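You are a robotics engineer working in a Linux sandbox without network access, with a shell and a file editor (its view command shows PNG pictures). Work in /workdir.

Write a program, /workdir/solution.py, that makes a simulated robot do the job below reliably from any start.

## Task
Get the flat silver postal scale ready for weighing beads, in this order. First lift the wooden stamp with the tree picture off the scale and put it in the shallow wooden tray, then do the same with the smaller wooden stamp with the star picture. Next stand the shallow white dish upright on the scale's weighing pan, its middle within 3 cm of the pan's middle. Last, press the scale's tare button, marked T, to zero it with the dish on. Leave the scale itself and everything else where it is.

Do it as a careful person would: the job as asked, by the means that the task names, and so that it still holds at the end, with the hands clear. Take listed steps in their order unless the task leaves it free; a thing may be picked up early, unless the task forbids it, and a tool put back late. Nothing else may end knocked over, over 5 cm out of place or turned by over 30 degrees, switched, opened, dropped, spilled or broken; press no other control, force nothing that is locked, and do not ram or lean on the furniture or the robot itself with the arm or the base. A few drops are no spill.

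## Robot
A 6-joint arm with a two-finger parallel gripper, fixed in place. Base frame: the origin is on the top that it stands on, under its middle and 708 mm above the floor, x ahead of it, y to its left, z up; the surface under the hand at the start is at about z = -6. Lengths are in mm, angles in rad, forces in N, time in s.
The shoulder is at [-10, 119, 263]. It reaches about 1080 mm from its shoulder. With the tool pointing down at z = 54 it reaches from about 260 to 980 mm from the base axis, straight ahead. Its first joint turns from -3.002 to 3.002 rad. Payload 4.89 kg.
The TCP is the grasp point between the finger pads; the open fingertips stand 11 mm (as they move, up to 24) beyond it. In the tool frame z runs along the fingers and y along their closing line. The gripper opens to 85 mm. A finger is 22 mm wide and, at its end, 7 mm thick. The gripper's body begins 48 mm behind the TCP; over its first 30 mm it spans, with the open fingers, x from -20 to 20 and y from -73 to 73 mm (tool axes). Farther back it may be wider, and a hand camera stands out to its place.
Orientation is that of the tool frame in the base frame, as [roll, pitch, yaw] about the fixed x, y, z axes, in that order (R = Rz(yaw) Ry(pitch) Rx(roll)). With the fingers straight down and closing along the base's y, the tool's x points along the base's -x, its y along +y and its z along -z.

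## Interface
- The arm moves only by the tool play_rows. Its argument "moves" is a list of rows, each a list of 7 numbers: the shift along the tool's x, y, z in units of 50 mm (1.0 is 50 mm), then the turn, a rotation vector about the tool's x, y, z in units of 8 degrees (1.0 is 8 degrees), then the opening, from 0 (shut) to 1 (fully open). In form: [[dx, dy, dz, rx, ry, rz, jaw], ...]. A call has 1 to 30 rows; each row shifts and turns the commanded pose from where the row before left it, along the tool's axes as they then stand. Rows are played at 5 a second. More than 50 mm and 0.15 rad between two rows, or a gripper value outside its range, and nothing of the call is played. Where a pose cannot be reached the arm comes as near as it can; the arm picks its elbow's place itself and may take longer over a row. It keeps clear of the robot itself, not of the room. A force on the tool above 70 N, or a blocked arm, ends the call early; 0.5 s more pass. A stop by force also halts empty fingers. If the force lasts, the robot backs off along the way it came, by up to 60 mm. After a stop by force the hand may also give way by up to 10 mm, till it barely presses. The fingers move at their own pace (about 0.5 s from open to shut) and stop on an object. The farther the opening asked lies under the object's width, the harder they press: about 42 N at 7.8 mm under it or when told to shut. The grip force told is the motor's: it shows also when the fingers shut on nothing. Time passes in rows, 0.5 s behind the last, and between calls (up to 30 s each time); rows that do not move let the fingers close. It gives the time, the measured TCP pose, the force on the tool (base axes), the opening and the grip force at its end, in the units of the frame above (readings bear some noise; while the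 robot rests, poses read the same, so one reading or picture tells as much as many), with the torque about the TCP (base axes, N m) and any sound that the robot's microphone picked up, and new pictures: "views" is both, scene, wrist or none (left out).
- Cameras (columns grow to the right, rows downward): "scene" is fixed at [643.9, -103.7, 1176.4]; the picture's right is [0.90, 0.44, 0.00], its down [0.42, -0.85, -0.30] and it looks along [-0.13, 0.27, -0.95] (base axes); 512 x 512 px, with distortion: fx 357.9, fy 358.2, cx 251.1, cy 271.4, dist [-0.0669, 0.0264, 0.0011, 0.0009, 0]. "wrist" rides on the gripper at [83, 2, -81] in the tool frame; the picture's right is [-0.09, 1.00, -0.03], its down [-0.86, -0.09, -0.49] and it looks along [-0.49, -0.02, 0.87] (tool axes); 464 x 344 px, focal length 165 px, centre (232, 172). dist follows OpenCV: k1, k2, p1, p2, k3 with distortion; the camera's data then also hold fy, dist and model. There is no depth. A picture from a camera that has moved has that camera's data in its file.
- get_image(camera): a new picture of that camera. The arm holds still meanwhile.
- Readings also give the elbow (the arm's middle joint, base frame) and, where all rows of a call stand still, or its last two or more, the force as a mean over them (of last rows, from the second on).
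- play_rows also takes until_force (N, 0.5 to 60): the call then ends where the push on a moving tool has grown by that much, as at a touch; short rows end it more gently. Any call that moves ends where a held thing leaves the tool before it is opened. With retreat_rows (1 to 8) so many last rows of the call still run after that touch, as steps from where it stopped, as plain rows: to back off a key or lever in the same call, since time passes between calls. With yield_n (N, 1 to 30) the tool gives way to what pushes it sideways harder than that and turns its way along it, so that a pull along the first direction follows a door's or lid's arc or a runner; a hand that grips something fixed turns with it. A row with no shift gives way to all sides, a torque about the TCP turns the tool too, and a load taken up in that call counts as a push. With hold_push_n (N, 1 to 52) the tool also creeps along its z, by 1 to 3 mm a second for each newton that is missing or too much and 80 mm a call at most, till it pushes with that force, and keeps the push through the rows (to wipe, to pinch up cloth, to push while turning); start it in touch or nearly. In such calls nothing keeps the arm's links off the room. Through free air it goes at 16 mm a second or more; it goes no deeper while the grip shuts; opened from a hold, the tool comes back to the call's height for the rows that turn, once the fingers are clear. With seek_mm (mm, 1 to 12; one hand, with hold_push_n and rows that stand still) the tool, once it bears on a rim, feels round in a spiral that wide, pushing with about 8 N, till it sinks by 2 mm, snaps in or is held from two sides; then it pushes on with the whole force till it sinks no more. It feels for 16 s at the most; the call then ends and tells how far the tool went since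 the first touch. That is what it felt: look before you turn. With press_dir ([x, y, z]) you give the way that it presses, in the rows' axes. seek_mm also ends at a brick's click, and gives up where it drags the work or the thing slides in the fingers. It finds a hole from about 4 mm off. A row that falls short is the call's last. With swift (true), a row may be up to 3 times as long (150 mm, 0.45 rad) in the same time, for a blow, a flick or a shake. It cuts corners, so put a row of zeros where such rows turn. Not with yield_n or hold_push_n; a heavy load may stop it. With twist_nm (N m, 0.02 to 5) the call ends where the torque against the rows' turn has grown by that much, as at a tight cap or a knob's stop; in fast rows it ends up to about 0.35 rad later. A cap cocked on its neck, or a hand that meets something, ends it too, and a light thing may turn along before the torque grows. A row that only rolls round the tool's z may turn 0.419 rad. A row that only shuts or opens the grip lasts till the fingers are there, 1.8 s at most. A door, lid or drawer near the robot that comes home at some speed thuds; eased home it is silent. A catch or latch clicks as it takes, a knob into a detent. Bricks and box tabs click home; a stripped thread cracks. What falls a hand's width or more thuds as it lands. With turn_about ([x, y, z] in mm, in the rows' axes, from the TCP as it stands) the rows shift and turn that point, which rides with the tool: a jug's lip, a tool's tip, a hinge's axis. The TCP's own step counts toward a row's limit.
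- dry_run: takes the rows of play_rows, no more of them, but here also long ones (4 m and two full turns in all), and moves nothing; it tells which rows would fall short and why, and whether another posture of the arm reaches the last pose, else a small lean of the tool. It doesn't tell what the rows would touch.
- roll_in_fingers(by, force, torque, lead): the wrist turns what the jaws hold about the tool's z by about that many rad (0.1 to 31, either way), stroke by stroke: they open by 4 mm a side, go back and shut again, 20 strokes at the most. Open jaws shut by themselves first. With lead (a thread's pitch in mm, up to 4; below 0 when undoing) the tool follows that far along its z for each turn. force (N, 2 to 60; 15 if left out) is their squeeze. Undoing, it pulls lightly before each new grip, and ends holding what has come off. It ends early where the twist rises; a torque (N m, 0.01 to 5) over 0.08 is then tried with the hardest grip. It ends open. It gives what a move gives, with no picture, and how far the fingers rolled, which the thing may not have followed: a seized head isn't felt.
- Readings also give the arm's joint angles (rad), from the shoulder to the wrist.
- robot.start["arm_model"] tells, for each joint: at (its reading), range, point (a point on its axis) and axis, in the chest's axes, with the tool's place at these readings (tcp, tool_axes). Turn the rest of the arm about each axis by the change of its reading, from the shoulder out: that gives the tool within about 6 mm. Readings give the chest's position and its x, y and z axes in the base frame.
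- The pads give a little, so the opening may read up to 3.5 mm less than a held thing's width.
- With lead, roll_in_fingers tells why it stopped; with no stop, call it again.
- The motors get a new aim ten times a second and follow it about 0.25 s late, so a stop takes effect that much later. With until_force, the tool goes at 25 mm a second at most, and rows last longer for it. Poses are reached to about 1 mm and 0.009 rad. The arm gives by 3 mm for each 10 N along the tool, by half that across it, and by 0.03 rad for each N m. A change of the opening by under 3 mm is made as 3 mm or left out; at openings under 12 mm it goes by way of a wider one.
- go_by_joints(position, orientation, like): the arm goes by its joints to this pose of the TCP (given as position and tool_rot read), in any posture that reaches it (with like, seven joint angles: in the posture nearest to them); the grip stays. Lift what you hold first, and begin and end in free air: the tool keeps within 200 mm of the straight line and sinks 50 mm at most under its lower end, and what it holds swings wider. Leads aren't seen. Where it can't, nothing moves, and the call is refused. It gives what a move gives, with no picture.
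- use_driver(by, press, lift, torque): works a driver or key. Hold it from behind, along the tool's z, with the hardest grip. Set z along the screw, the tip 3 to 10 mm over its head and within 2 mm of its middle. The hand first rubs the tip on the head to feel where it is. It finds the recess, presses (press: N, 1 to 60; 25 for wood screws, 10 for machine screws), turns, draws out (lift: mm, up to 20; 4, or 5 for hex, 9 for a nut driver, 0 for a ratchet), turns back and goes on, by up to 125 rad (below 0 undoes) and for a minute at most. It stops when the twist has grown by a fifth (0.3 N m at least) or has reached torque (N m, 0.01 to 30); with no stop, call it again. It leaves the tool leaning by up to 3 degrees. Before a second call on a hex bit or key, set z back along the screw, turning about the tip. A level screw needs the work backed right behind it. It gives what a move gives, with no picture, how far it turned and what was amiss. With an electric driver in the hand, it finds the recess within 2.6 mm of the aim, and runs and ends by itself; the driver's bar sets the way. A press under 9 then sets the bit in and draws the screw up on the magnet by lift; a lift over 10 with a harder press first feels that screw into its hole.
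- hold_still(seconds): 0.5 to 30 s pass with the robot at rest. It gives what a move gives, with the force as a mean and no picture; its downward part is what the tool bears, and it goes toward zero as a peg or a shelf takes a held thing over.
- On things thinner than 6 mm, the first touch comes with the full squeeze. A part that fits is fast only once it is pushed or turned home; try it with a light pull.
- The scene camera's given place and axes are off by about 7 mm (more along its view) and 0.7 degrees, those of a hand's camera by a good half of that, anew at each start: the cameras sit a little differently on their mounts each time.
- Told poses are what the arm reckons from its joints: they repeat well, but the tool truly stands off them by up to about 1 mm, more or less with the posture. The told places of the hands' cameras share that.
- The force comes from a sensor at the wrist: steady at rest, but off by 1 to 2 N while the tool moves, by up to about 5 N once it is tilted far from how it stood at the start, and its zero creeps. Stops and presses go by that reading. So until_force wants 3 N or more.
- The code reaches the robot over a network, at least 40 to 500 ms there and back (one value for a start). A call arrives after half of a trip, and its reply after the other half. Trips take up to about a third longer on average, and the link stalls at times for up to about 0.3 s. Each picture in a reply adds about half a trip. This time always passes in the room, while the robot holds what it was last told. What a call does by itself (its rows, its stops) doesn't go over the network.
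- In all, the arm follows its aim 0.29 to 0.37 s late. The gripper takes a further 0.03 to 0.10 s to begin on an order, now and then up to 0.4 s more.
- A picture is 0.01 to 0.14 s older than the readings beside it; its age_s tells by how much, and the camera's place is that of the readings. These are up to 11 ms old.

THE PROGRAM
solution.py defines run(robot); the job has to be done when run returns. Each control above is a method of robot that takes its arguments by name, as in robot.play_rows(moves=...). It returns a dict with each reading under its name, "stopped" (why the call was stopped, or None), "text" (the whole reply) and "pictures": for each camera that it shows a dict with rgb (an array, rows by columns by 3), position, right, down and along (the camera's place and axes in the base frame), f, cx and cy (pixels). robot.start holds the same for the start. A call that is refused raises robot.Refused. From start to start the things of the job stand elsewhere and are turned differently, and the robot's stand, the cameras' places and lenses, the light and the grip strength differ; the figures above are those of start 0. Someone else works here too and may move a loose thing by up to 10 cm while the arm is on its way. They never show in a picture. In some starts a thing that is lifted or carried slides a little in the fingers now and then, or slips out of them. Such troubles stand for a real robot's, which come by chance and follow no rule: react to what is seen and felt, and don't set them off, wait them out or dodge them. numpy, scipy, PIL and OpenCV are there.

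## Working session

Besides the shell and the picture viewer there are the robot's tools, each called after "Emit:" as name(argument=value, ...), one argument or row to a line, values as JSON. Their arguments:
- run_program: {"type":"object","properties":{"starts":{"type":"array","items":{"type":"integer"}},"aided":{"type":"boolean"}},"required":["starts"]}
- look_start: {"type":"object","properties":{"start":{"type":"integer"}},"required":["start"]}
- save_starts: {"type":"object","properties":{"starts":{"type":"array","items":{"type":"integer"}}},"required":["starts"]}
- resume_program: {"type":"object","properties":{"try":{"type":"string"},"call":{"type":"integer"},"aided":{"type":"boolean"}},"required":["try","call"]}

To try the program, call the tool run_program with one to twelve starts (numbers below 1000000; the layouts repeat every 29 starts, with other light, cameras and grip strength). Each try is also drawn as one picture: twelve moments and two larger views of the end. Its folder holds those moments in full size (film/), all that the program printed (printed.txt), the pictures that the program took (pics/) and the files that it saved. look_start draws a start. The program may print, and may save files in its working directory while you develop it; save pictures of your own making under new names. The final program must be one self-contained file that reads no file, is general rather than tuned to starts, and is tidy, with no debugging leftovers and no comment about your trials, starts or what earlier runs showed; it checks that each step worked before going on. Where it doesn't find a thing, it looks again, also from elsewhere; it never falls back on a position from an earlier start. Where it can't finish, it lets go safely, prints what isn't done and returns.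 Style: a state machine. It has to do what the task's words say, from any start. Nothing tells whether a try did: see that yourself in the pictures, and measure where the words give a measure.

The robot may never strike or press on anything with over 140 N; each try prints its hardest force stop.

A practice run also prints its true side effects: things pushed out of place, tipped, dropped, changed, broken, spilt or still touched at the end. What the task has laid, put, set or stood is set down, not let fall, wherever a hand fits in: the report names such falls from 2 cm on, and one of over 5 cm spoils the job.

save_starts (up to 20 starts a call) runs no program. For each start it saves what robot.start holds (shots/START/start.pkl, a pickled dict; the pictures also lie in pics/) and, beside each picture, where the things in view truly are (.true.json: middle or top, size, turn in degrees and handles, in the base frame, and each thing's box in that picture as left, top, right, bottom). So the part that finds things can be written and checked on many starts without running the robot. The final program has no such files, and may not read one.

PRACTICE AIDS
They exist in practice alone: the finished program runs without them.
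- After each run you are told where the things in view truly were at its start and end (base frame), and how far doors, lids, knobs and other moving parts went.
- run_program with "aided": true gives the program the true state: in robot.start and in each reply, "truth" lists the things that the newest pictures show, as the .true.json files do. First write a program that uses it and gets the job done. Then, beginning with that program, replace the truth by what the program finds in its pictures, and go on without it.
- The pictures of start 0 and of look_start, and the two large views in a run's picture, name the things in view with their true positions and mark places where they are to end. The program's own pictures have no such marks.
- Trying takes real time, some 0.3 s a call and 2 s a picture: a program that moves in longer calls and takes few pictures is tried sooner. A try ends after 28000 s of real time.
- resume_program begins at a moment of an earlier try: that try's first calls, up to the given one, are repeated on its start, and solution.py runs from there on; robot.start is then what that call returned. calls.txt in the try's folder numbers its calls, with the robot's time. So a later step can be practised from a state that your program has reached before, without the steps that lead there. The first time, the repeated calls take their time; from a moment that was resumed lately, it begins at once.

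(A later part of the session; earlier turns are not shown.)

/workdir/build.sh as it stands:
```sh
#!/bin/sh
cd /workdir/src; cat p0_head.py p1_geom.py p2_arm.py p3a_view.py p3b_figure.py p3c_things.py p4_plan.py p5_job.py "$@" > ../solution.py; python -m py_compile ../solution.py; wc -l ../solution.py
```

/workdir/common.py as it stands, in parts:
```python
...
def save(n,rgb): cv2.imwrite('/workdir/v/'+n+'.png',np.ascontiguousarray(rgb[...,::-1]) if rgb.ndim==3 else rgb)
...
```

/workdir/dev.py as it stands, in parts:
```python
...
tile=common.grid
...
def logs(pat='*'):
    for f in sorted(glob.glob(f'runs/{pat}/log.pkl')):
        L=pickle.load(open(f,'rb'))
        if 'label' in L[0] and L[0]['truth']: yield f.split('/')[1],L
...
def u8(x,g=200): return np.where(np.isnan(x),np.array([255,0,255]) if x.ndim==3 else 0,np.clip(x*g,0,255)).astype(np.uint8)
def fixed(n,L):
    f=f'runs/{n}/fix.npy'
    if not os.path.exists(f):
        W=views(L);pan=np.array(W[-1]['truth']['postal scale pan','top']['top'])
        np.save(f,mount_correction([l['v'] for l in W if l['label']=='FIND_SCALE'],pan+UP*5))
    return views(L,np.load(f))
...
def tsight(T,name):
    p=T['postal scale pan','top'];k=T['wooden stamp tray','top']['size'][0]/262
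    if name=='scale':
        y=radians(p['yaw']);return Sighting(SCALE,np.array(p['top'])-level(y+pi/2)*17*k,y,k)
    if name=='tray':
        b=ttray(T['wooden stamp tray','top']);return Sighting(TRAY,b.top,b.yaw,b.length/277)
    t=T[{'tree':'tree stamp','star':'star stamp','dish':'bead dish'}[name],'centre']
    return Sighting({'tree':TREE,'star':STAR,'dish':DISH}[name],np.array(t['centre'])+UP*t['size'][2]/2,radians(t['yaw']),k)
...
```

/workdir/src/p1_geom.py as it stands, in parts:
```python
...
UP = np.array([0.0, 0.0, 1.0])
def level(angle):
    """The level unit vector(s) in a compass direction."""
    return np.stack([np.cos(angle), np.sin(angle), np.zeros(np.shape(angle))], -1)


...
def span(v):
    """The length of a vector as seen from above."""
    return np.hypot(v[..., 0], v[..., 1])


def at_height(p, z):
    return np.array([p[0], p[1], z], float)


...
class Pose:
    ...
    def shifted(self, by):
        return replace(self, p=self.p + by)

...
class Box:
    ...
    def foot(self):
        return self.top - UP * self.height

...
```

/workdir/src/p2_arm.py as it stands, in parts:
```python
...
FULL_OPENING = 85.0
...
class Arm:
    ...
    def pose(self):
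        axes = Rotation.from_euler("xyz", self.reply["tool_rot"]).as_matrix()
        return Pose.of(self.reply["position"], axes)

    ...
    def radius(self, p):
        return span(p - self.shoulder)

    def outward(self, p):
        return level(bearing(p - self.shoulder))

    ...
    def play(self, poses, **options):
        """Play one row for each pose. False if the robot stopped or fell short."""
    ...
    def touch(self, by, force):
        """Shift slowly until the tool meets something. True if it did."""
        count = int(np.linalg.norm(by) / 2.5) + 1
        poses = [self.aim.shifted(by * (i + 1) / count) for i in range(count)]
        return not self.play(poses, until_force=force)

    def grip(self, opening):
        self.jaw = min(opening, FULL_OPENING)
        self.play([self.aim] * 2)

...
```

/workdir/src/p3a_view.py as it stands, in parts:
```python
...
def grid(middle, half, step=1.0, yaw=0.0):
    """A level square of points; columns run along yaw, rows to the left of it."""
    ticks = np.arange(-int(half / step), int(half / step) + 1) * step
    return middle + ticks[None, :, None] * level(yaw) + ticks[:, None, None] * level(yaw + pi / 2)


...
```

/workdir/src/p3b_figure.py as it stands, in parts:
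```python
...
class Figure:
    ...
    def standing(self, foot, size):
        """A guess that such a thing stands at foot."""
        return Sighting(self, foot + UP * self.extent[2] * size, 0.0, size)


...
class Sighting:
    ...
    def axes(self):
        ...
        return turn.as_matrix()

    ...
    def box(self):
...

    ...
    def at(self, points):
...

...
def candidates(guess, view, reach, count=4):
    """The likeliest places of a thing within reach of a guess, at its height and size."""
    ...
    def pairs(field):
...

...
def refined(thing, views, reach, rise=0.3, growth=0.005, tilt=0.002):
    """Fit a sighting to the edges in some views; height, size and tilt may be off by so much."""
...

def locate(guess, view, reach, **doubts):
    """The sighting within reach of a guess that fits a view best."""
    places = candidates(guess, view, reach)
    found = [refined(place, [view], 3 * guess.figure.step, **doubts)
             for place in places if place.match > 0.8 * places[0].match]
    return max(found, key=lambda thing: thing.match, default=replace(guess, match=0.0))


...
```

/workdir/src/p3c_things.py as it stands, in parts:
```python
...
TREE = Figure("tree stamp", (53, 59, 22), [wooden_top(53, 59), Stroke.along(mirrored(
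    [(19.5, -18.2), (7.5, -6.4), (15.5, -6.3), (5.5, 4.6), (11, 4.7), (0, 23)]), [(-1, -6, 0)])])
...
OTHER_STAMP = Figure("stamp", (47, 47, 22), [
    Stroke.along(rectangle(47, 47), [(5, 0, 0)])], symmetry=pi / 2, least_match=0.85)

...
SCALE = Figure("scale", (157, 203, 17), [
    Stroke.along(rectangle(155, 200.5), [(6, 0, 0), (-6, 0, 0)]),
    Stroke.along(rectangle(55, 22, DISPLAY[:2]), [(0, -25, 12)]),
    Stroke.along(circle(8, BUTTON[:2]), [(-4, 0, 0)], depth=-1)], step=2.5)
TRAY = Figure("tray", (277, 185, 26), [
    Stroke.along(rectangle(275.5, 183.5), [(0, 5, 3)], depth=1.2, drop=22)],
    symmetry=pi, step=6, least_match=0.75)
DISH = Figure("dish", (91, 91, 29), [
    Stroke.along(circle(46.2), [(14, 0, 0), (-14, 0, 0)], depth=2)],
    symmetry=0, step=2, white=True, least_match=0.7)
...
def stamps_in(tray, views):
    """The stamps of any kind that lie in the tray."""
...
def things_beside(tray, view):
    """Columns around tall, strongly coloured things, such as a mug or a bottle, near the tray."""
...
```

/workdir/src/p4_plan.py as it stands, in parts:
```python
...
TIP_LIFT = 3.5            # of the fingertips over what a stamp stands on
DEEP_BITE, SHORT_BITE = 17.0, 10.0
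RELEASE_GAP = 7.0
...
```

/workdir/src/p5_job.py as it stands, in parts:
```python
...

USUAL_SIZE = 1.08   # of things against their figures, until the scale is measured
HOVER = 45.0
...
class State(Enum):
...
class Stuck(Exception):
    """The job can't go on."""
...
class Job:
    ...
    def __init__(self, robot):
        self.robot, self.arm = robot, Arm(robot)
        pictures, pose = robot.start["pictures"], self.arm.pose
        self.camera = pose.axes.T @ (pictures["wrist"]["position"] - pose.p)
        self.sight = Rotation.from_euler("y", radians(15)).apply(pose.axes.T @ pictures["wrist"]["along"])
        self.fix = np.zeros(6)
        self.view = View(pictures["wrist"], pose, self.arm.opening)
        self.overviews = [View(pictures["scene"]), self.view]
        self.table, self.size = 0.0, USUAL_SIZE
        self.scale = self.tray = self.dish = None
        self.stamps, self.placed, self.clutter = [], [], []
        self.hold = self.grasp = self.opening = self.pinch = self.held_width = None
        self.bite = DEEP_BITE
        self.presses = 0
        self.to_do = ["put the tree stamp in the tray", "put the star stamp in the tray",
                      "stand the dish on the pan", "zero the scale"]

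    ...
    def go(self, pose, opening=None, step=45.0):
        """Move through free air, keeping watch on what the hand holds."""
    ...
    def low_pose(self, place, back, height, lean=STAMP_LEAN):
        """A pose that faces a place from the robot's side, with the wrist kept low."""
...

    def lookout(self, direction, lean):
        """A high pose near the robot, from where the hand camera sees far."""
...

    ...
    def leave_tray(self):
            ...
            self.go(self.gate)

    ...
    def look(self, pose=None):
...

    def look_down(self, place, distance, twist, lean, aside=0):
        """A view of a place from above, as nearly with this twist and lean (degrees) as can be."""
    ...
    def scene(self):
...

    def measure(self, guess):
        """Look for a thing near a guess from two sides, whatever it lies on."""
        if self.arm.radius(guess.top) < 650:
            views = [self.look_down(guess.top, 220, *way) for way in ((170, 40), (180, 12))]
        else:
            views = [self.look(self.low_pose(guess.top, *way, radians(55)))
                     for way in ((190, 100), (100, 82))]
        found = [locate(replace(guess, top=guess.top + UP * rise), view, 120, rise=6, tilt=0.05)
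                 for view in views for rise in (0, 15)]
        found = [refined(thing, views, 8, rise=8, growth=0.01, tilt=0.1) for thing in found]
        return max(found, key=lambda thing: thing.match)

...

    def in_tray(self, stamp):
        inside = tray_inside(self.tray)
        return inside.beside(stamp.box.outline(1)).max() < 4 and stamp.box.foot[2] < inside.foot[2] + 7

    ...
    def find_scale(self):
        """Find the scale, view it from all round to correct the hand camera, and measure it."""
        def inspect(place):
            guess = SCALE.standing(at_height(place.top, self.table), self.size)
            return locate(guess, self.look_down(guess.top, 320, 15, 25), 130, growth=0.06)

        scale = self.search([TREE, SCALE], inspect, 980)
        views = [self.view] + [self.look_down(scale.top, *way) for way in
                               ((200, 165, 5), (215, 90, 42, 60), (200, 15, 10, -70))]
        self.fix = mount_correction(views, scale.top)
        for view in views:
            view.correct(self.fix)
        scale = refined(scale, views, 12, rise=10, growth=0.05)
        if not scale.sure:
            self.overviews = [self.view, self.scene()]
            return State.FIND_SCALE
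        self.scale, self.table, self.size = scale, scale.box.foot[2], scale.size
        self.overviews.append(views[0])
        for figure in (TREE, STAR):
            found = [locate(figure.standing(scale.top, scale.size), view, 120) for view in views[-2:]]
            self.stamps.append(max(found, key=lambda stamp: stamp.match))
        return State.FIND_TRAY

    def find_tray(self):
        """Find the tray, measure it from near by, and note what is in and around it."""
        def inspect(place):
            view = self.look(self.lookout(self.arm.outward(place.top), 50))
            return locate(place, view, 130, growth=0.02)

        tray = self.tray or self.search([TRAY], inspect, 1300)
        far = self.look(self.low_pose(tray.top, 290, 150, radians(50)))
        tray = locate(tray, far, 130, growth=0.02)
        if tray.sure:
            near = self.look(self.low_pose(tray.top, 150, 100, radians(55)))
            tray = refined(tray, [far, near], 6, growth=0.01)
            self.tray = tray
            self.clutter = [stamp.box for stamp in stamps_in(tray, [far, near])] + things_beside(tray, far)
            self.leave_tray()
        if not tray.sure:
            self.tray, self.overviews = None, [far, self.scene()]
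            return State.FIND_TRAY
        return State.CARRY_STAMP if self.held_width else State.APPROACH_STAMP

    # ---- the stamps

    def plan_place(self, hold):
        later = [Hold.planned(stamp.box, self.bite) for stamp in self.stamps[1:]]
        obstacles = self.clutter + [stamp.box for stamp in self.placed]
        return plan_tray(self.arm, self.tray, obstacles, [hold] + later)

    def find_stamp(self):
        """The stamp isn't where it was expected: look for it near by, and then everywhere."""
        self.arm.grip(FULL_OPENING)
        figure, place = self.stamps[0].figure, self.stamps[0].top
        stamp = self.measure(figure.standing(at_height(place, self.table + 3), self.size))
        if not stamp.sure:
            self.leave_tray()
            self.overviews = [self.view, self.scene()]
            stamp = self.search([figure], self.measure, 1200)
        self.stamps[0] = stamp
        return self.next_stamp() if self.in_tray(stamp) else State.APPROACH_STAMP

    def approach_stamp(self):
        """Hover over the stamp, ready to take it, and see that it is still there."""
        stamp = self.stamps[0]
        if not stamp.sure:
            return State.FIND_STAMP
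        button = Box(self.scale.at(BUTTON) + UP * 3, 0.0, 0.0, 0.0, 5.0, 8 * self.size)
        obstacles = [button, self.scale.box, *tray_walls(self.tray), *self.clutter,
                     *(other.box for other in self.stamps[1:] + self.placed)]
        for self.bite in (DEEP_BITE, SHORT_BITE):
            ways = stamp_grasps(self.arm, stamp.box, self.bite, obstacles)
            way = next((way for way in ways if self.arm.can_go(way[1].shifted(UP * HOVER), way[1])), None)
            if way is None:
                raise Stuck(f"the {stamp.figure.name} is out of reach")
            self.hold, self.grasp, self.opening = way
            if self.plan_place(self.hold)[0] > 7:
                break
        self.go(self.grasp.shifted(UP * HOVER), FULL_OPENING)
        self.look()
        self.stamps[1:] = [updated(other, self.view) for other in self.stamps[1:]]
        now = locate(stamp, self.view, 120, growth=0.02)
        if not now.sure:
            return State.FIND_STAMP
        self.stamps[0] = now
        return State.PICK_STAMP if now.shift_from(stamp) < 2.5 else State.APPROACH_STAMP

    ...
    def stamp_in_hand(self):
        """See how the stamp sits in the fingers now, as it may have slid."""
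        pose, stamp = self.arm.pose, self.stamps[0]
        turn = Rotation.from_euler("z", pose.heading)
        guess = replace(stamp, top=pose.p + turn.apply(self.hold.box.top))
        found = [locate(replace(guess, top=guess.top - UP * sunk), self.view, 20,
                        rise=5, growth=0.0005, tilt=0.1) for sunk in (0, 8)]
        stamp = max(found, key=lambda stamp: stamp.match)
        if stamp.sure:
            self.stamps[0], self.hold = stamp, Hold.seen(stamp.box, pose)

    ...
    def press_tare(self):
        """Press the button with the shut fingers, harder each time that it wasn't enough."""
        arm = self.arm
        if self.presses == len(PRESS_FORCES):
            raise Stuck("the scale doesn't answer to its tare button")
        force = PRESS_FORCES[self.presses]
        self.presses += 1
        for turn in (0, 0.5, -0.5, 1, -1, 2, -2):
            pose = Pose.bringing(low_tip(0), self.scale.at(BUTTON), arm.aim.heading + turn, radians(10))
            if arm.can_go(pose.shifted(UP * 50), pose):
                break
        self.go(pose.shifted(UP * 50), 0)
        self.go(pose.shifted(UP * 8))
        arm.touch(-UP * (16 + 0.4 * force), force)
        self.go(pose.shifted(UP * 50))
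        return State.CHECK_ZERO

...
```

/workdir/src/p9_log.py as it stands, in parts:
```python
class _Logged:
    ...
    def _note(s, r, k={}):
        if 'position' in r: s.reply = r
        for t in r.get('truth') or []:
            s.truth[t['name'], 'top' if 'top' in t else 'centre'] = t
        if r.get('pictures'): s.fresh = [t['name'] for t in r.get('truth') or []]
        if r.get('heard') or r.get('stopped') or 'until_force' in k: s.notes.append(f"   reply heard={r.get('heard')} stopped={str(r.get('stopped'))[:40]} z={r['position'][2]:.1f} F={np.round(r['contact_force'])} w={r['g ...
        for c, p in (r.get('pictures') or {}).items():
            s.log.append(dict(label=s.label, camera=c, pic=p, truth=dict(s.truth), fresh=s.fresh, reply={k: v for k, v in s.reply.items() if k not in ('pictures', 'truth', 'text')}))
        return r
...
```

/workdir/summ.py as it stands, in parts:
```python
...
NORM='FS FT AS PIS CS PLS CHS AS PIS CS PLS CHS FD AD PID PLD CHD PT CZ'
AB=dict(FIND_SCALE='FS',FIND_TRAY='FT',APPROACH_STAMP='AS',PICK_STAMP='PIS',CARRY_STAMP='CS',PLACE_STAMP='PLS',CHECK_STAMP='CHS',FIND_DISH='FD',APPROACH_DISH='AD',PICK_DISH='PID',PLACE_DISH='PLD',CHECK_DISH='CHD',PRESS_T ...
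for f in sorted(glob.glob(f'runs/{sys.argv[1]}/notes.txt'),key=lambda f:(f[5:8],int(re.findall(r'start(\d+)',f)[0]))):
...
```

View /workdir/v/a.png

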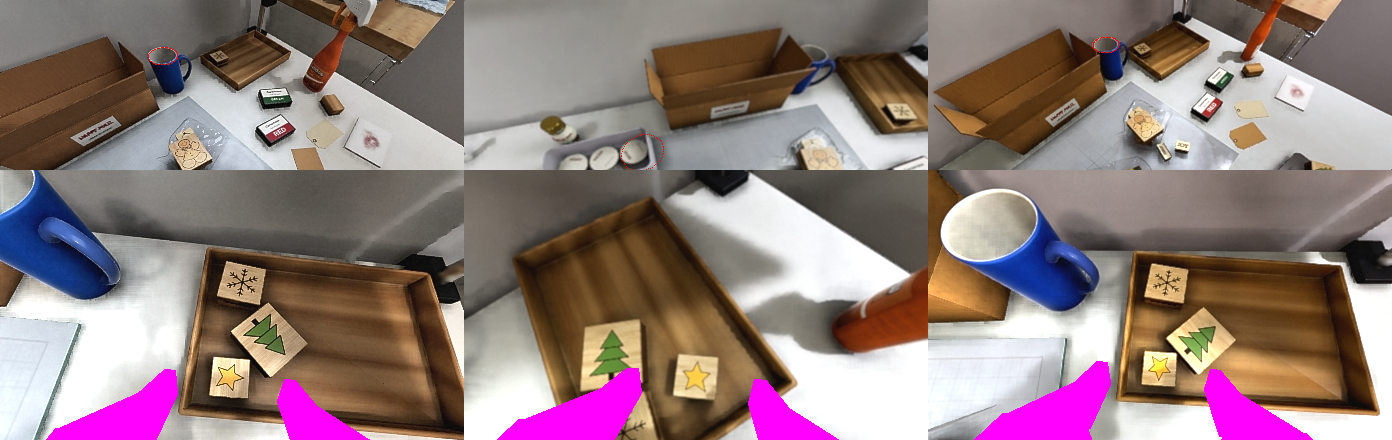

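```bash
cd /workdir; cat > ed.py <<'E'
def sub(f,*pairs):
    f='/workdir/src/'+f;s=open(f).read()
    for a,b in zip(pairs[::2],pairs[1::2]):
        assert s.count(a)==1,(s.count(a),a);s=s.replace(a,b)
    open(f,'w').write(s)
def cut(f,a,b,new):
    f='/workdir/src/'+f;s=open(f).read();assert s.count(a)==1,a;i=s.index(a);j=s.index(b,i+1) if b else len(s)
    open(f,'w').write(s[:i]+new+s[j:])
E
python - <<'E'
from ed import *
cut('p5_job.py','    def measure(self, guess):','    def in_tray(','''    def peek(self, place):
        """A view of a place from high up, where the hand is clear of whatever stands there."""
        if self.arm.radius(place) < 650:
            return self.look_down(place, 320, 170, 30)
        return self.look(self.lookout(self.arm.outward(place), 50))

    def measure(self, guess):
        """Look for a thing near a guess from two places; it may lie higher or tilted."""
        if span(guess.top - self.tray.top) > 400:
            views = [self.look_down(guess.top, 220, *way) for way in ((170, 40), (180, 12))]
        else:
            views = [self.look(self.low_pose(guess.top, *way, radians(55)))
                     for way in ((190, 100), (100, 82))]
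        found = [locate(replace(guess, top=guess.top + UP * rise), view, 120, rise=6, tilt=0.05)
                 for view in views for rise in (0, 15)]
        found = [refined(thing, views, 8, rise=8, growth=0.01, tilt=0.1) for thing in found]
        return best([thing for thing in found if -6 < thing.box.foot[2] - self.table < 32], guess)

    def search(self, figures, inspect, near, within):
        """Inspect the likeliest places for a thing, and look from elsewhere if it isn't there."""
        for azimuth in (None, -15, 25, -55, 55):
            if azimuth is not None:
                self.leave_tray()
                self.overviews = [self.look(self.lookout(level(radians(azimuth)), 25)), self.scene()]
            tried = []
            for figure in figures:
                guess = figure.standing(at_height(near, self.table + 5), self.size)
                places = [place for view in self.overviews
                          for place in candidates(guess, view, within, count=8)
                          if place.match > 0.45 and span(place.top - near) < within]
                places.sort(key=lambda place: 0.2 * span(place.top - near) / within - place.match)
                for place in places:
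                    if len(tried) < 4 and all(span(place.top - other) > 70 for other in tried):
                        tried.append(place.top)
                        thing = inspect(at_height(place.top, self.table))
                        if thing.sure:
                            return thing
        raise Stuck(f"the {figures[-1].name} is nowhere to be seen")

''')
sub('p5_job.py',
"SCALE.standing(at_height(place.top, self.table), self.size)","SCALE.standing(place, self.size)",
"self.search([TREE, SCALE], inspect, 980)","self.search([TREE, SCALE], inspect, AHEAD * 450, 750)",
'''            view = self.look(self.lookout(self.arm.outward(place.top), 50))
            return locate(place, view, 130, growth=0.02)
''','''            return locate(TRAY.standing(place, self.size), self.peek(place), 130, growth=0.02)
''',
"self.search([TRAY], inspect, 1300)","self.search([TRAY], inspect, self.scale.top, 1100)",
"self.search([figure], self.measure, 1200)","self.search([figure], inspect, place, 350)",
'''        self.arm.grip(FULL_OPENING)
        figure, place = self.stamps[0].figure, self.stamps[0].top
        stamp = self.measure(figure.standing(at_height(place, self.table + 3), self.size))
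''','''        def inspect(place):
            return self.measure(figure.standing(place + UP * 3, self.size))

        self.arm.grip(FULL_OPENING)
        figure, place = self.stamps[0].figure, at_height(self.stamps[0].top, self.table)
        stamp = inspect(place)
''',
'''        self.arm.grip(FULL_OPENING)
        dish = self.dish and self.measure(DISH.standing(at_height(self.dish.top, self.table), self.size))
        if not (dish and dish.sure):
            self.overviews.append(self.scene())
            dish = self.search([DISH], self.measure, 950)
''','''        def inspect(place):
            dish = locate(DISH.standing(place, self.size), self.peek(place), 110, rise=3)
            return self.measure(dish) if dish.sure else dish

        self.arm.grip(FULL_OPENING)
        dish = self.dish and self.measure(DISH.standing(at_height(self.dish.top, self.table), self.size))
        if not (dish and dish.sure):
            self.overviews.append(self.scene())
            dish = self.search([DISH], inspect, self.scale.top, 750)
''',
"USUAL_SIZE =","AHEAD = level(0.0)\nUSUAL_SIZE =",
"self.bite = DEEP_BITE","self.bite = BITES[0]","in (DEEP_BITE, SHORT_BITE):","in BITES:",
"max(found, key=lambda stamp: stamp.match))","best(found, found[0]))",
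"stamp = max(found, key=lambda stamp: stamp.match)","stamp = best(found, guess)",
"self.plan_place(self.hold)[0] > 7","self.plan_place(self.hold)[0] > self.bite / 2")
sub('p4_plan.py',"DEEP_BITE, SHORT_BITE = 17.0, 10.0","BITES = (26.0, 17.0, 10.0)")
sub('p3b_figure.py',"    return max(found, key=lambda thing: thing.match, default=replace(guess, match=0.0))","    return best(found, guess)",
"def locate(",'''def best(sightings, guess):
    """The best of some sightings; if there are none, the guess, as unsure."""
    return max(sightings, key=lambda thing: thing.match, default=replace(guess, match=0.0))


def locate(''')
E
./build.sh p9_log.py
```

```text
1442 ../solution.py
```

Emit:
run_program(
  starts=[21,15,50,5,25,1,8,10],
  aided=true,
)

```text
start 21: the program ran to its end; ended at 175 s after 102 calls; force stops 0; side effects: none; picture: runs/014_start21/film.png
truly, at the start (base frame, mm): tree stamp middle [475.0, -407.0, 20.0], turned 98.0 degrees; wooden stamp tray top [1066.0, -136.0, -3.0], turned 140.0 degrees; star stamp middle [559.0, -473.0, 20.0], turned -129.0 degrees; bead dish middle [154.0, -196.0, 6.0], turned 96.0 degrees; postal scale pan top [529.0, -426.0, 9.0], turned -60.0 degrees; postal scale tare button middle [468.0, -523.0, 10.0], slid to -0.0 (shut 0.0, open 2.0); white wrapping paper middle [435.0, 38.0, 11.0]; large cellophane bag middle [463.0, 32.0, 10.0]; paper gift bag middle [446.0, 46.0, 4.0]; joy stamp middle [650.0, -85.0, 8.0], turned -105.0 degrees; humbug stamp middle [639.0, -34.0, 6.0], turned -155.0 degrees; postal scale middle [514.0, -435.0, 0.0], turned -60.0 degrees; glass craft board middle [566.0, 107.0, -6.0], turned -43.0 degrees; gingerbread stamp middle [703.0, 18.0, 32.0], turned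 -143.0 degrees; holly stamp middle [690.0, 19.0, 9.0], turned -103.0 degrees; brown chipboard tag middle [726.0, -271.0, -8.0], turned -52.0 degrees
truly, at the end (base frame, mm): tree stamp middle [1068.0, -147.0, 8.0], turned 91.0 degrees; wooden stamp tray top [1066.0, -136.0, -3.0], turned 140.0 degrees; star stamp middle [1035.0, -63.0, 8.0], turned -84.0 degrees; bead dish middle [532.0, -424.0, 24.0], turned 146.0 degrees; postal scale pan top [529.0, -426.0, 9.0], turned -60.0 degrees; postal scale tare button middle [468.0, -523.0, 10.0], slid to -0.0 (shut 0.0, open 2.0); postal scale middle [514.0, -435.0, 0.0], turned -60.0 degrees; brown chipboard tag middle [726.0, -271.0, -8.0], turned -52.0 degrees; cream chipboard tag middle [806.0, -356.0, -8.0], turned -31.0 degrees; ink mixing tile middle [836.0, -506.0, -6.0], turned 2.0 degrees; red ink pad lid middle [797.0, -189.0, 5.0], turned -45.0 degrees; red ink pad middle [797.0, -189.0, -1.0], turned -45.0 degrees; felt wiping block middle [953.0, -395.0, 4.0], turned -32.0 degrees; joy stamp middle [650.0, -85.0, 8.0], turned -105.0 degrees; green ink pad lid middle [916.0, -278.0, 5.0], turned -34.0 degrees; green ink pad middle [916.0, -278.0, -1.0], turned -34.0 degrees
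truly, parts that move: postal scale tare button slides from 0 (shut) to 2 (open) mm: -0 at the start, -0 to 1.9 on the way, -0 at the end; mailing box right flap turns from 0 (shut) to 106 (open) degrees: 106 at the start, 106 to 106 on the way, 106 at the end; video light switch turns from -12 (shut) to 12 (open) degrees: 12 at the start, 12 to 12 on the way, 12 at the end
The stamps are in the tray, the dish is on the pan and the scale reads zero.

start 15: the program ran to its end; ended at 160 s after 99 calls; force stops 0; side effects: none; picture: runs/014_start15/film.png
truly, at the start (base frame, mm): tree stamp middle [448.0, 32.0, 31.0], turned 14.0 degrees; wooden stamp tray top [799.0, 808.0, 6.0], turned -77.0 degrees; star stamp middle [532.0, 116.0, 31.0], turned 175.0 degrees; bead dish middle [341.0, 18.0, 16.0], turned -95.0 degrees; postal scale pan top [498.0, 89.0, 19.0], turned 8.0 degrees; postal scale tare button middle [571.0, -13.0, 20.0], slid to -0.0 (shut 0.0, open 2.0); postal scale middle [500.0, 70.0, 9.0], turned 8.0 degrees; brown chipboard tag middle [557.0, 351.0, 0.0], turned 30.0 degrees; ink mixing tile middle [845.0, 240.0, 3.0], turned 25.0 degrees; cream chipboard tag middle [715.0, 401.0, 0.0], turned 20.0 degrees; felt wiping block middle [826.0, 392.0, 13.0], turned 48.0 degrees; red ink pad lid middle [545.0, 507.0, 15.0], turned -3.0 degrees; red ink pad middle [545.0, 507.0, 8.0], turned -3.0 degrees
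truly, at the end (base frame, mm): tree stamp middle [776.0, 792.0, 19.0], turned -39.0 degrees; wooden stamp tray top [799.0, 808.0, 6.0], turned -77.0 degrees; star stamp middle [784.0, 703.0, 19.0], turned 160.0 degrees; bead dish middle [499.0, 87.0, 35.0], turned -67.0 degrees; postal scale pan top [498.0, 89.0, 19.0], turned 8.0 degrees; postal scale tare button middle [571.0, -13.0, 20.0], slid to -0.0 (shut 0.0, open 2.0); postal scale middle [500.0, 70.0, 9.0], turned 8.0 degrees; brown chipboard tag middle [557.0, 351.0, 0.0], turned 30.0 degrees; ink mixing tile middle [845.0, 240.0, 3.0], turned 25.0 degrees; cream chipboard tag middle [715.0, 401.0, 0.0], turned 20.0 degrees
truly, parts that move: postal scale tare button slides from 0 (shut) to 2 (open) mm: -0 at the start, -0 to 1.4 on the way, -0 at the end; video light switch turns from -12 (shut) to 12 (open) degrees: 12 at the start, 12 to 12 on the way, 12 at the end; mailing box right flap turns from 0 (shut) to 106 (open) degrees: 106 at the start, 106 to 106 on the way, 106 at the end
The stamps are in the tray, the dish is on the pan and the scale reads zero.

start 50: the program ran to its end; ended at 171 s after 98 calls; force stops 0; side effects: none; picture: runs/014_start50/film.png
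truly, at the start (base frame, mm): tree stamp middle [476.0, -406.0, 20.0], turned 98.0 degrees; wooden stamp tray top [1066.0, -136.0, -3.0], turned 140.0 degrees; star stamp middle [559.0, -473.0, 20.0], turned -129.0 degrees; bead dish middle [154.0, -195.0, 6.0], turned 96.0 degrees; postal scale pan top [529.0, -426.0, 9.0], turned -60.0 degrees; postal scale tare button middle [468.0, -523.0, 10.0], slid to -0.0 (shut 0.0, open 2.0); postal scale middle [514.0, -435.0, 0.0], turned -60.0 degrees; white wrapping paper middle [435.0, 39.0, 11.0]; large cellophane bag middle [463.0, 32.0, 10.0]; paper gift bag middle [446.0, 46.0, 4.0]; joy stamp middle [650.0, -85.0, 8.0], turned -105.0 degrees
truly, at the end (base frame, mm): tree stamp middle [1056.0, -155.0, 8.0], turned 91.0 degrees; wooden stamp tray top [1066.0, -136.0, -3.0], turned 140.0 degrees; star stamp middle [1024.0, -62.0, 8.0], turned -85.0 degrees; bead dish middle [534.0, -425.0, 24.0], turned 147.0 degrees; postal scale pan top [529.0, -426.0, 9.0], turned -60.0 degrees; postal scale tare button middle [468.0, -523.0, 10.0], slid to -0.0 (shut 0.0, open 2.0); postal scale middle [514.0, -435.0, 0.0], turned -60.0 degrees; brown chipboard tag middle [726.0, -271.0, -8.0], turned -52.0 degrees; cream chipboard tag middle [807.0, -355.0, -8.0], turned -31.0 degrees; ink mixing tile middle [836.0, -505.0, -6.0], turned 2.0 degrees; red ink pad lid middle [797.0, -188.0, 5.0], turned -45.0 degrees; red ink pad middle [797.0, -188.0, -1.0], turned -45.0 degrees; felt wiping block middle [953.0, -395.0, 4.0], turned -32.0 degrees; joy stamp middle [650.0, -85.0, 8.0], turned -105.0 degrees; green ink pad lid middle [916.0, -277.0, 5.0], turned -34.0 degrees; green ink pad middle [916.0, -277.0, -1.0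], turned -34.0 degrees
truly, parts that move: postal scale tare button slides from 0 (shut) to 2 (open) mm: -0 at the start, -0 to -0 on the way, -0 at the end; video light switch turns from -12 (shut) to 12 (open) degrees: 12 at the start, 12 to 12 on the way, 12 at the end; mailing box right flap turns from 0 (shut) to 106 (open) degrees: 106 at the start, 106 to 106 on the way, 106 at the end
The stamps are in the tray, the dish is on the pan and the scale reads zero.

start 5: the program ran to its end; ended at 154 s after 97 calls; force stops 0; side effects: none; picture: runs/014_start5/film.png
truly, at the start (base frame, mm): tree stamp middle [558.0, -371.0, 28.0], turned -145.0 degrees; wooden stamp tray top [1019.0, -70.0, 5.0], turned 50.0 degrees; star stamp middle [450.0, -407.0, 28.0], turned 3.0 degrees; bead dish middle [257.0, -197.0, 15.0], turned 158.0 degrees; postal scale pan top [482.0, -372.0, 17.0], turned -52.0 degrees; postal scale tare button middle [437.0, -472.0, 18.0], slid to -0.0 (shut 0.0, open 2.0); postal scale middle [469.0, -382.0, 8.0], turned -52.0 degrees; brown chipboard tag middle [665.0, -253.0, 0.0], turned -73.0 degrees; cream chipboard tag middle [761.0, -372.0, 0.0], turned -26.0 degrees; joy stamp middle [615.0, -56.0, 17.0], turned -107.0 degrees; ink mixing tile middle [783.0, -525.0, 3.0], turned -14.0 degrees
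truly, at the end (base frame, mm): tree stamp middle [1024.0, -99.0, 17.0], turned -177.0 degrees; wooden stamp tray top [1019.0, -70.0, 5.0], turned 50.0 degrees; star stamp middle [1053.0, 0.0, 17.0], turned 9.0 degrees; bead dish middle [480.0, -373.0, 31.0], turned -170.0 degrees; postal scale pan top [482.0, -372.0, 17.0], turned -52.0 degrees; postal scale tare button middle [437.0, -472.0, 18.0], slid to -0.0 (shut 0.0, open 2.0); postal scale middle [469.0, -382.0, 8.0], turned -52.0 degrees; brown chipboard tag middle [665.0, -253.0, 0.0], turned -73.0 degrees; cream chipboard tag middle [761.0, -372.0, 0.0], turned -26.0 degrees; ink mixing tile middle [783.0, -525.0, 3.0], turned -14.0 degrees; red ink pad lid middle [764.0, -148.0, 13.0], turned -51.0 degrees; joy stamp middle [615.0, -56.0, 17.0], turned -107.0 degrees; felt wiping block middle [905.0, -374.0, 12.0], turned 13.0 degrees; green ink pad lid middle [882.0, -258.0, 13.0], turned 6.0 degrees
truly, parts that move: postal scale tare button slides from 0 (shut) to 2 (open) mm: -0 at the start, -0 to 1.9 on the way, -0 at the end; mailing box right flap turns from 0 (shut) to 106 (open) degrees: 106 at the start, 106 to 106 on the way, 106 at the end; video light switch turns from -12 (shut) to 12 (open) degrees: 12 at the start, 12 to 12 on the way, 12 at the end
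The stamps are in the tray, the dish is on the pan and the scale reads zero.

start 25: the program ran to its end; ended at 162 s after 98 calls; force stops 0; side effects: none; picture: runs/014_start25/film.png
truly, at the start (base frame, mm): tree stamp middle [392.0, -401.0, 26.0], turned -70.0 degrees; wooden stamp tray top [1062.0, -145.0, 3.0], turned -47.0 degrees; star stamp middle [495.0, -439.0, 26.0], turned -142.0 degrees; bead dish middle [275.0, -313.0, 13.0], turned 2.0 degrees; postal scale pan top [472.0, -400.0, 15.0], turned -61.0 degrees; postal scale tare button middle [412.0, -493.0, 16.0], slid to -0.0 (shut 0.0, open 2.0); postal scale middle [457.0, -408.0, 6.0], turned -61.0 degrees
truly, at the end (base frame, mm): tree stamp middle [1088.0, -185.0, 15.0], turned -90.0 degrees; wooden stamp tray top [1062.0, -145.0, 3.0], turned -47.0 degrees; star stamp middle [1021.0, -131.0, 15.0], turned -179.0 degrees; bead dish middle [471.0, -401.0, 29.0], turned 34.0 degrees; postal scale pan top [472.0, -400.0, 15.0], turned -61.0 degrees; postal scale tare button middle [412.0, -493.0, 16.0], slid to -0.0 (shut 0.0, open 2.0); postal scale middle [457.0, -408.0, 6.0], turned -61.0 degrees; brown chipboard tag middle [655.0, -292.0, -2.0], turned -17.0 degrees; ink mixing tile middle [746.0, -521.0, 1.0], turned -53.0 degrees; cream chipboard tag middle [754.0, -348.0, -2.0], turned -21.0 degrees; joy stamp middle [624.0, -75.0, 15.0], turned -109.0 degrees
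truly, parts that move: postal scale tare button slides from 0 (shut) to 2 (open) mm: -0 at the start, -0 to 0.1 on the way, -0 at the end; mailing box right flap turns from 0 (shut) to 106 (open) degrees: 106 at the start, 106 to 106 on the way, 106 at the end
The stamps are in the tray, the dish is on the pan and the scale reads zero.

start 1: the program ran to its end; ended at 236 s after 112 calls; force stops 0; side effects: none; picture: runs/014_start1/film.png
truly, at the start (base frame, mm): tree stamp middle [449.0, -450.0, 27.0], turned 40.0 degrees; wooden stamp tray top [1108.0, -139.0, 2.0], turned -58.0 degrees; star stamp middle [537.0, -470.0, 27.0], turned 86.0 degrees; bead dish middle [188.0, -250.0, 12.0], turned -54.0 degrees; postal scale pan top [513.0, -442.0, 15.0], turned -39.0 degrees; postal scale tare button middle [491.0, -561.0, 16.0], slid to -0.0 (shut 0.0, open 2.0); joy stamp middle [680.0, -101.0, 14.0], turned -107.0 degrees; humbug stamp middle [670.0, -46.0, 12.0], turned -157.0 degrees; large cellophane bag middle [487.0, 31.0, 16.0]; gingerbread stamp middle [740.0, 6.0, 39.0], turned -145.0 degrees; white wrapping paper middle [457.0, 39.0, 18.0]; paper gift bag middle [470.0, 46.0, 10.0]; holly stamp middle [726.0, 7.0, 15.0], turned -105.0 degrees; glass craft board middle [598.0, 106.0, -1.0], turned -45.0 degrees; small cellophane bag middle [779.0, 4.0, 13.0]; bauble stamp middle [801.0, 25.0, 15.0], turned -53.0 degrees
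truly, at the end (base frame, mm): tree stamp middle [1097.0, -151.0, 14.0], turned 91.0 degrees; wooden stamp tray top [1108.0, -139.0, 2.0], turned -58.0 degrees; bead dish middle [512.0, -445.0, 31.0], turned -7.0 degrees; postal scale pan top [513.0, -442.0, 15.0], turned -39.0 degrees; postal scale tare button middle [491.0, -561.0, 16.0], slid to -0.0 (shut 0.0, open 2.0); postal scale middle [502.0, -457.0, 5.0], turned -39.0 degrees; brown chipboard tag middle [721.0, -324.0, -3.0], turned 8.0 degrees; cream chipboard tag middle [813.0, -392.0, -3.0], turned -108.0 degrees; red ink pad lid middle [804.0, -240.0, 11.0], turned -44.0 degrees; red ink pad middle [804.0, -240.0, 4.0], turned -44.0 degrees; ink mixing tile middle [909.0, -634.0, 0.0], turned -78.0 degrees; joy stamp middle [680.0, -101.0, 14.0], turned -107.0 degrees
truly, parts that move: postal scale tare button slides from 0 (shut) to 2 (open) mm: -0 at the start, -0 to 2.1 on the way, -0 at the end; mailing box front flap turns from 0 (shut) to 116 (open) degrees: 116 at the start, 116 to 116 on the way, 116 at the end; mailing box left flap turns from 0 (shut) to 112 (open) degrees: 112 at the start, 112 to 112 on the way, 112 at the end; mailing box back flap turns from 0 (shut) to 99 (open) degrees: 99 at the start, 99 to 99 on the way, 99 at the end; mailing box right flap turns from 0 (shut) to 106 (open) degrees: 106 at the start, 106 to 106 on the way, 106 at the end; video light switch turns from -12 (shut) to 12 (open) degrees: 12 at the start, 12 to 12 on the way, 12 at the end
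The stamps are in the tray, the dish is on the pan and the scale reads zero.

start 8: the program ran to its end; ended at 167 s after 100 calls; force stops 0; side effects: none; picture: runs/014_start8/film.png
truly, at the start (base frame, mm): tree stamp middle [324.0, -377.0, 29.0], turned -126.0 degrees; wooden stamp tray top [1024.0, -158.0, 4.0], turned -136.0 degrees; star stamp middle [390.0, -452.0, 29.0], turned 29.0 degrees; bead dish middle [183.0, -309.0, 14.0], turned 1.0 degrees; postal scale pan top [364.0, -419.0, 16.0], turned -61.0 degrees; postal scale tare button middle [297.0, -522.0, 17.0], slid to -0.0 (shut 0.0, open 2.0); postal scale middle [347.0, -428.0, 7.0], turned -61.0 degrees; brown chipboard tag middle [638.0, -297.0, -2.0], turned -38.0 degrees; joy stamp middle [569.0, -77.0, 16.0], turned -113.0 degrees; cream chipboard tag middle [677.0, -415.0, -2.0], turned -17.0 degrees
truly, at the end (base frame, mm): tree stamp middle [1061.0, -166.0, 16.0], turned -90.0 degrees; wooden stamp tray top [1024.0, -158.0, 4.0], turned -136.0 degrees; star stamp middle [983.0, -193.0, 16.0], turned -3.0 degrees; bead dish middle [361.0, -420.0, 33.0], turned 31.0 degrees; postal scale pan top [364.0, -419.0, 16.0], turned -61.0 degrees; postal scale tare button middle [297.0, -522.0, 17.0], slid to -0.0 (shut 0.0, open 2.0); postal scale middle [347.0, -428.0, 7.0], turned -61.0 degrees; cream chipboard tag middle [677.0, -415.0, -2.0], turned -17.0 degrees; brown chipboard tag middle [638.0, -297.0, -2.0], turned -38.0 degrees; ink mixing tile middle [740.0, -584.0, 1.0], turned -32.0 degrees
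truly, parts that move: postal scale tare button slides from 0 (shut) to 2 (open) mm: -0 at the start, -0 to 2.1 on the way, -0 at the end; mailing box right flap turns from 0 (shut) to 106 (open) degrees: 106 at the start, 106 to 106 on the way, 106 at the end; video light switch turns from -12 (shut) to 12 (open) degrees: 12 at the start, 12 to 12 on the way, 12 at the end
The stamps are in the tray, the dish is on the pan and the scale reads zero.

start 10: the program ran to its end; ended at 163 s after 98 calls; force stops 0; side effects: none; picture: runs/014_start10/film.png
truly, at the start (base frame, mm): tree stamp middle [558.0, -398.0, 24.0], turned 27.0 degrees; wooden stamp tray top [1159.0, -64.0, -1.0], turned 137.0 degrees; star stamp middle [524.0, -493.0, 24.0], turned 82.0 degrees; bead dish middle [240.0, -278.0, 10.0], turned -86.0 degrees; postal scale pan top [571.0, -419.0, 12.0], turned -55.0 degrees; postal scale tare button middle [515.0, -530.0, 13.0], slid to -0.0 (shut 0.0, open 2.0)
truly, at the end (base frame, mm): tree stamp middle [1107.0, -67.0, 12.0], turned 7.0 degrees; wooden stamp tray top [1159.0, -64.0, -1.0], turned 137.0 degrees; star stamp middle [1110.0, 19.0, 12.0], turned 4.0 degrees; bead dish middle [571.0, -415.0, 28.0], turned -57.0 degrees; postal scale pan top [571.0, -419.0, 12.0], turned -55.0 degrees; postal scale tare button middle [515.0, -530.0, 13.0], slid to -0.0 (shut 0.0, open 2.0); postal scale middle [555.0, -430.0, 2.0], turned -55.0 degrees; cream chipboard tag middle [862.0, -319.0, -6.0], turned -81.0 degrees; brown chipboard tag middle [776.0, -216.0, -6.0], turned -31.0 degrees; ink mixing tile middle [913.0, -544.0, -3.0], turned -63.0 degrees
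truly, parts that move: postal scale tare button slides from 0 (shut) to 2 (open) mm: -0 at the start, -0 to 1.4 on the way, -0 at the end; mailing box right flap turns from 0 (shut) to 106 (open) degrees: 106 at the start, 106 to 106 on the way, 106 at the end; video light switch turns from -12 (shut) to 12 (open) degrees: 12 at the start, 12 to 12 on the way, 12 at the end
The stamps are in the tray, the dish is on the pan and the scale reads zero.
```

```bash
cd /workdir; python summ.py '014*'
```

```text
1 FS FT FT FT AS PIS CS PLS CHS AS AS PIS CS PLS CHS FD AD PID PLD CHD PT CZ pics 36 room 20.0 tilt 0 0 0 | scale m0.87 0.6 0.2 -0.2 y0.6 k0.996 | tray m0.99 -0.8 0.8 0.5 y0.1 k0.998
5 normal pics 29 room 20.0 tilt 0 0 0 | scale m0.81 -0.3 1.3 -0.3 y-0.0 k0.996 | tray m0.93 -1.3 -1.0 0.3 y0.4 k0.989
8 FS FT AS PIS CS PLS CHS AS AS PIS CS PLS CHS FD AD PID PLD CHD PT CZ pics 30 room 20.0 tilt 0 0 0 | scale m0.86 -0.4 0.4 0.7 y0.3 k1.001 | tray m0.97 -0.1 -0.6 0.1 y0.6 k1.002
10 normal pics 29 room 14.2 tilt 1 3 0 | scale m0.79 -0.3 0.6 -0.5 y0.4 k0.994 | tray m0.98 -2.0 0.4 0.2 y0.3 k0.993
15 normal pics 29 room 12.8 tilt 7 6 0 | scale m0.85 -0.2 0.2 0.0 y-0.4 k0.997 | tray m0.94 0.9 0.3 -0.1 y0.5 k1.007
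21 normal pics 30 room 20.0 tilt 0 0 0 | scale m0.81 0.2 -0.5 -0.2 y-0.4 k0.996 | tray m0.95 -0.8 -0.3 0.5 y0.3 k0.999
25 normal pics 29 room 20.0 tilt 1 0 0 | scale m0.79 -0.6 0.7 -0.6 y0.4 k0.999 | tray m0.94 -2.5 1.1 0.4 y0.4 k0.994
50 normal pics 29 room 20.0 tilt 0 2 0 | scale m0.81 0.5 0.2 -0.1 y-0.2 k0.996 | tray m0.95 -2.5 1.0 0.5 y0.3 k0.992
```

```bash
cd /workdir; for s in 50 25; do grep -A1 PRESS runs/014_start$s/notes.txt; done; sed -n '/^FIND_TRAY/,/^APPROACH/p' runs/014_start1/notes.txt; cat > t_disp.py <<'E'
from dev import *
ims=[]
for n,L in logs(sys.argv[1]):
    l=fixed(n,L)[-1];t=tsight(l['truth'],'scale')
    im=u8(l['v'].sample(grid(t.at((15,-79.5,0)),60,.75,t.yaw)))[::-1][50:110].copy();cv2.putText(im,n[9:],(1,10),0,.4,(255,0,0));ims.append(im)
A=tile(ims,8)
if len(sys.argv)>2:
    L=next(logs('014_start1'))[1];B=np.hstack([cv2.resize(l['pic']['rgb'],(322,239),interpolation=cv2.INTER_AREA) for l in L if l['label']=='FIND_TRAY' and l['camera']=='wrist'][:4]);A=np.vstack([A,B])
save('a',A)
E
python t_disp.py '01[234]*' 1
```

```text
PRESS_TARE #28 t=158
   reply heard=click stopped=stopped in row 8: the force on the tool  z=36.2 F=[-0.  0.  2.] w=0.0
PRESS_TARE #28 t=150
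   reply heard=click stopped=stopped in row 8: the force on the tool  z=41.8 F=[-1.  0.  4.] w=0.0
FIND_TRAY #6 t=33
   #6 tray m0.79 t0 err -142.9 559.9 0.5 y12.8 k1.057
   #7 tray m0.48 t0 err -112.1 484.4 0.5 y13.1 k1.054
FIND_TRAY #9 t=47
   #9 tray m0.78 t0 err -144.8 560.6 0.5 y12.8 k1.050
   #10 tray m0.52 t0 err -234.2 541.3 0.4 y-77.1 k1.006
FIND_TRAY #12 t=57
   #12 tray m1.00 t0 err -1.4 1.2 0.4 y0.1 k0.995
   #13 tray m1.00 t0 err -0.7 0.2 0.4 y0.2 k0.996
 = tray m0.99 t0 err -0.8 0.8 0.5 y0.1 k0.998 clutter [(25, 0), (150, 32), (94, 50)]
APPROACH_STAMP #15 t=75
```

View /workdir/v/a.png

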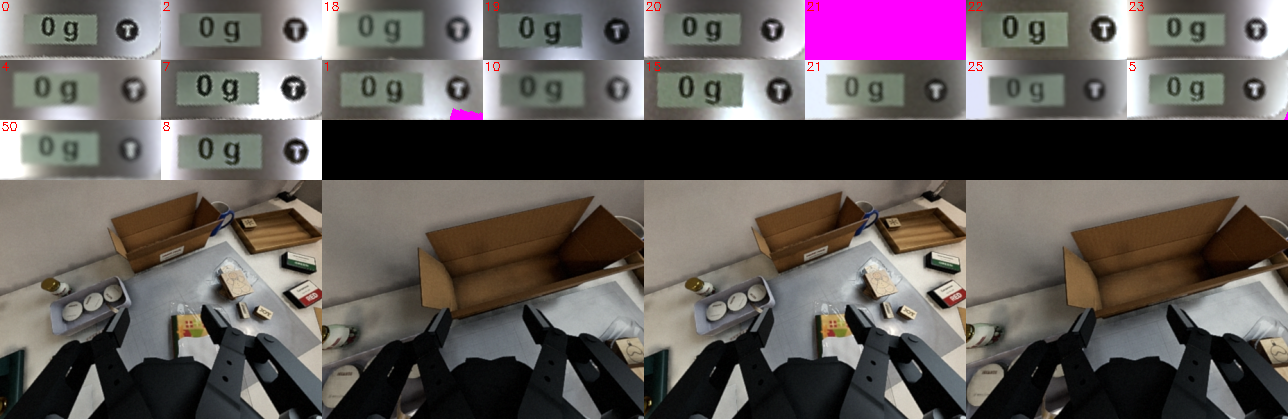

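```bash
cd /workdir; grep -h -A1 '^FIND_TRAY' runs/01[234]*/notes.txt | grep -o 'tray m[0-9.]*' | sort | uniq -c | tr -s ' \n' ' '; python - <<'E'
from ed import *
cut('p5_job.py','    def find_tray(self):','    # ---- the stamps','''    def find_tray(self):
        """Find the tray, measure it from near by, and note what is in and around it."""
        def face(tray):
            view = self.look(self.low_pose(tray.top, 290, 150, radians(50)))
            return locate(tray, view, 130, growth=0.01)

        def inspect(place):
            tray = locate(TRAY.standing(place, self.size), self.peek(place), 130, growth=0.01)
            return face(tray) if tray.sure else tray

        tray = self.tray and face(self.tray)
        if not (tray and tray.sure):
            tray = self.search([TRAY], inspect, self.scale.top, 1100)
        views = [self.view, self.look(self.low_pose(tray.top, 150, 100, radians(55)))]
        self.tray = refined(tray, views, 6, growth=0.01)
        self.clutter = things_beside(self.tray, views[0])
        self.clutter += [stamp.box for stamp in stamps_in(self.tray, views)]
        self.leave_tray()
        if not self.tray.sure:
            return State.FIND_TRAY
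        return State.CARRY_STAMP if self.held_width else State.APPROACH_STAMP

''')
sub('p5_job.py',"span(place.top - other) > 70 for","span(place.top - other) > guess.box.width for",
'''        self.go(pose.shifted(UP * 8))
        arm.touch(-UP * (16 + 0.4 * force), force)
''','''        self.go(pose.shifted(UP * 5), step=20)
        arm.press_down(force)
''')
sub('p3c_things.py',"least_match=0.75","least_match=0.8")
sub('p2_arm.py','''    def grip(self, opening):''','''    def press_down(self, force):
        """Creep down onto what is just below, and push on it with this force for a moment."""
        self.play([self.aim] * 6, hold_push_n=force, press_dir=(-self.aim.axes[2]).tolist())
        self.aim = replace(self.aim, p=self.pose.p)

    def grip(self, opening):''')
sub('p9_log.py',"or 'until_force' in k","or 'until_force' in k or s.label == 'PRESS_TARE' and 'position' in r")
E
./build.sh p9_log.py; grep -n get_image runs/014_start50/calls.txt | tail -3
```

```text
 1 tray m0.74 1 tray m0.78 1 tray m0.79 1 tray m0.96 1 tray m0.97 2 tray m0.99 13 tray m1.00 1450 ../solution.py
86:86 155.2 s get_image
89:89 157.8 s get_image
98:98 171.3 s get_image
```

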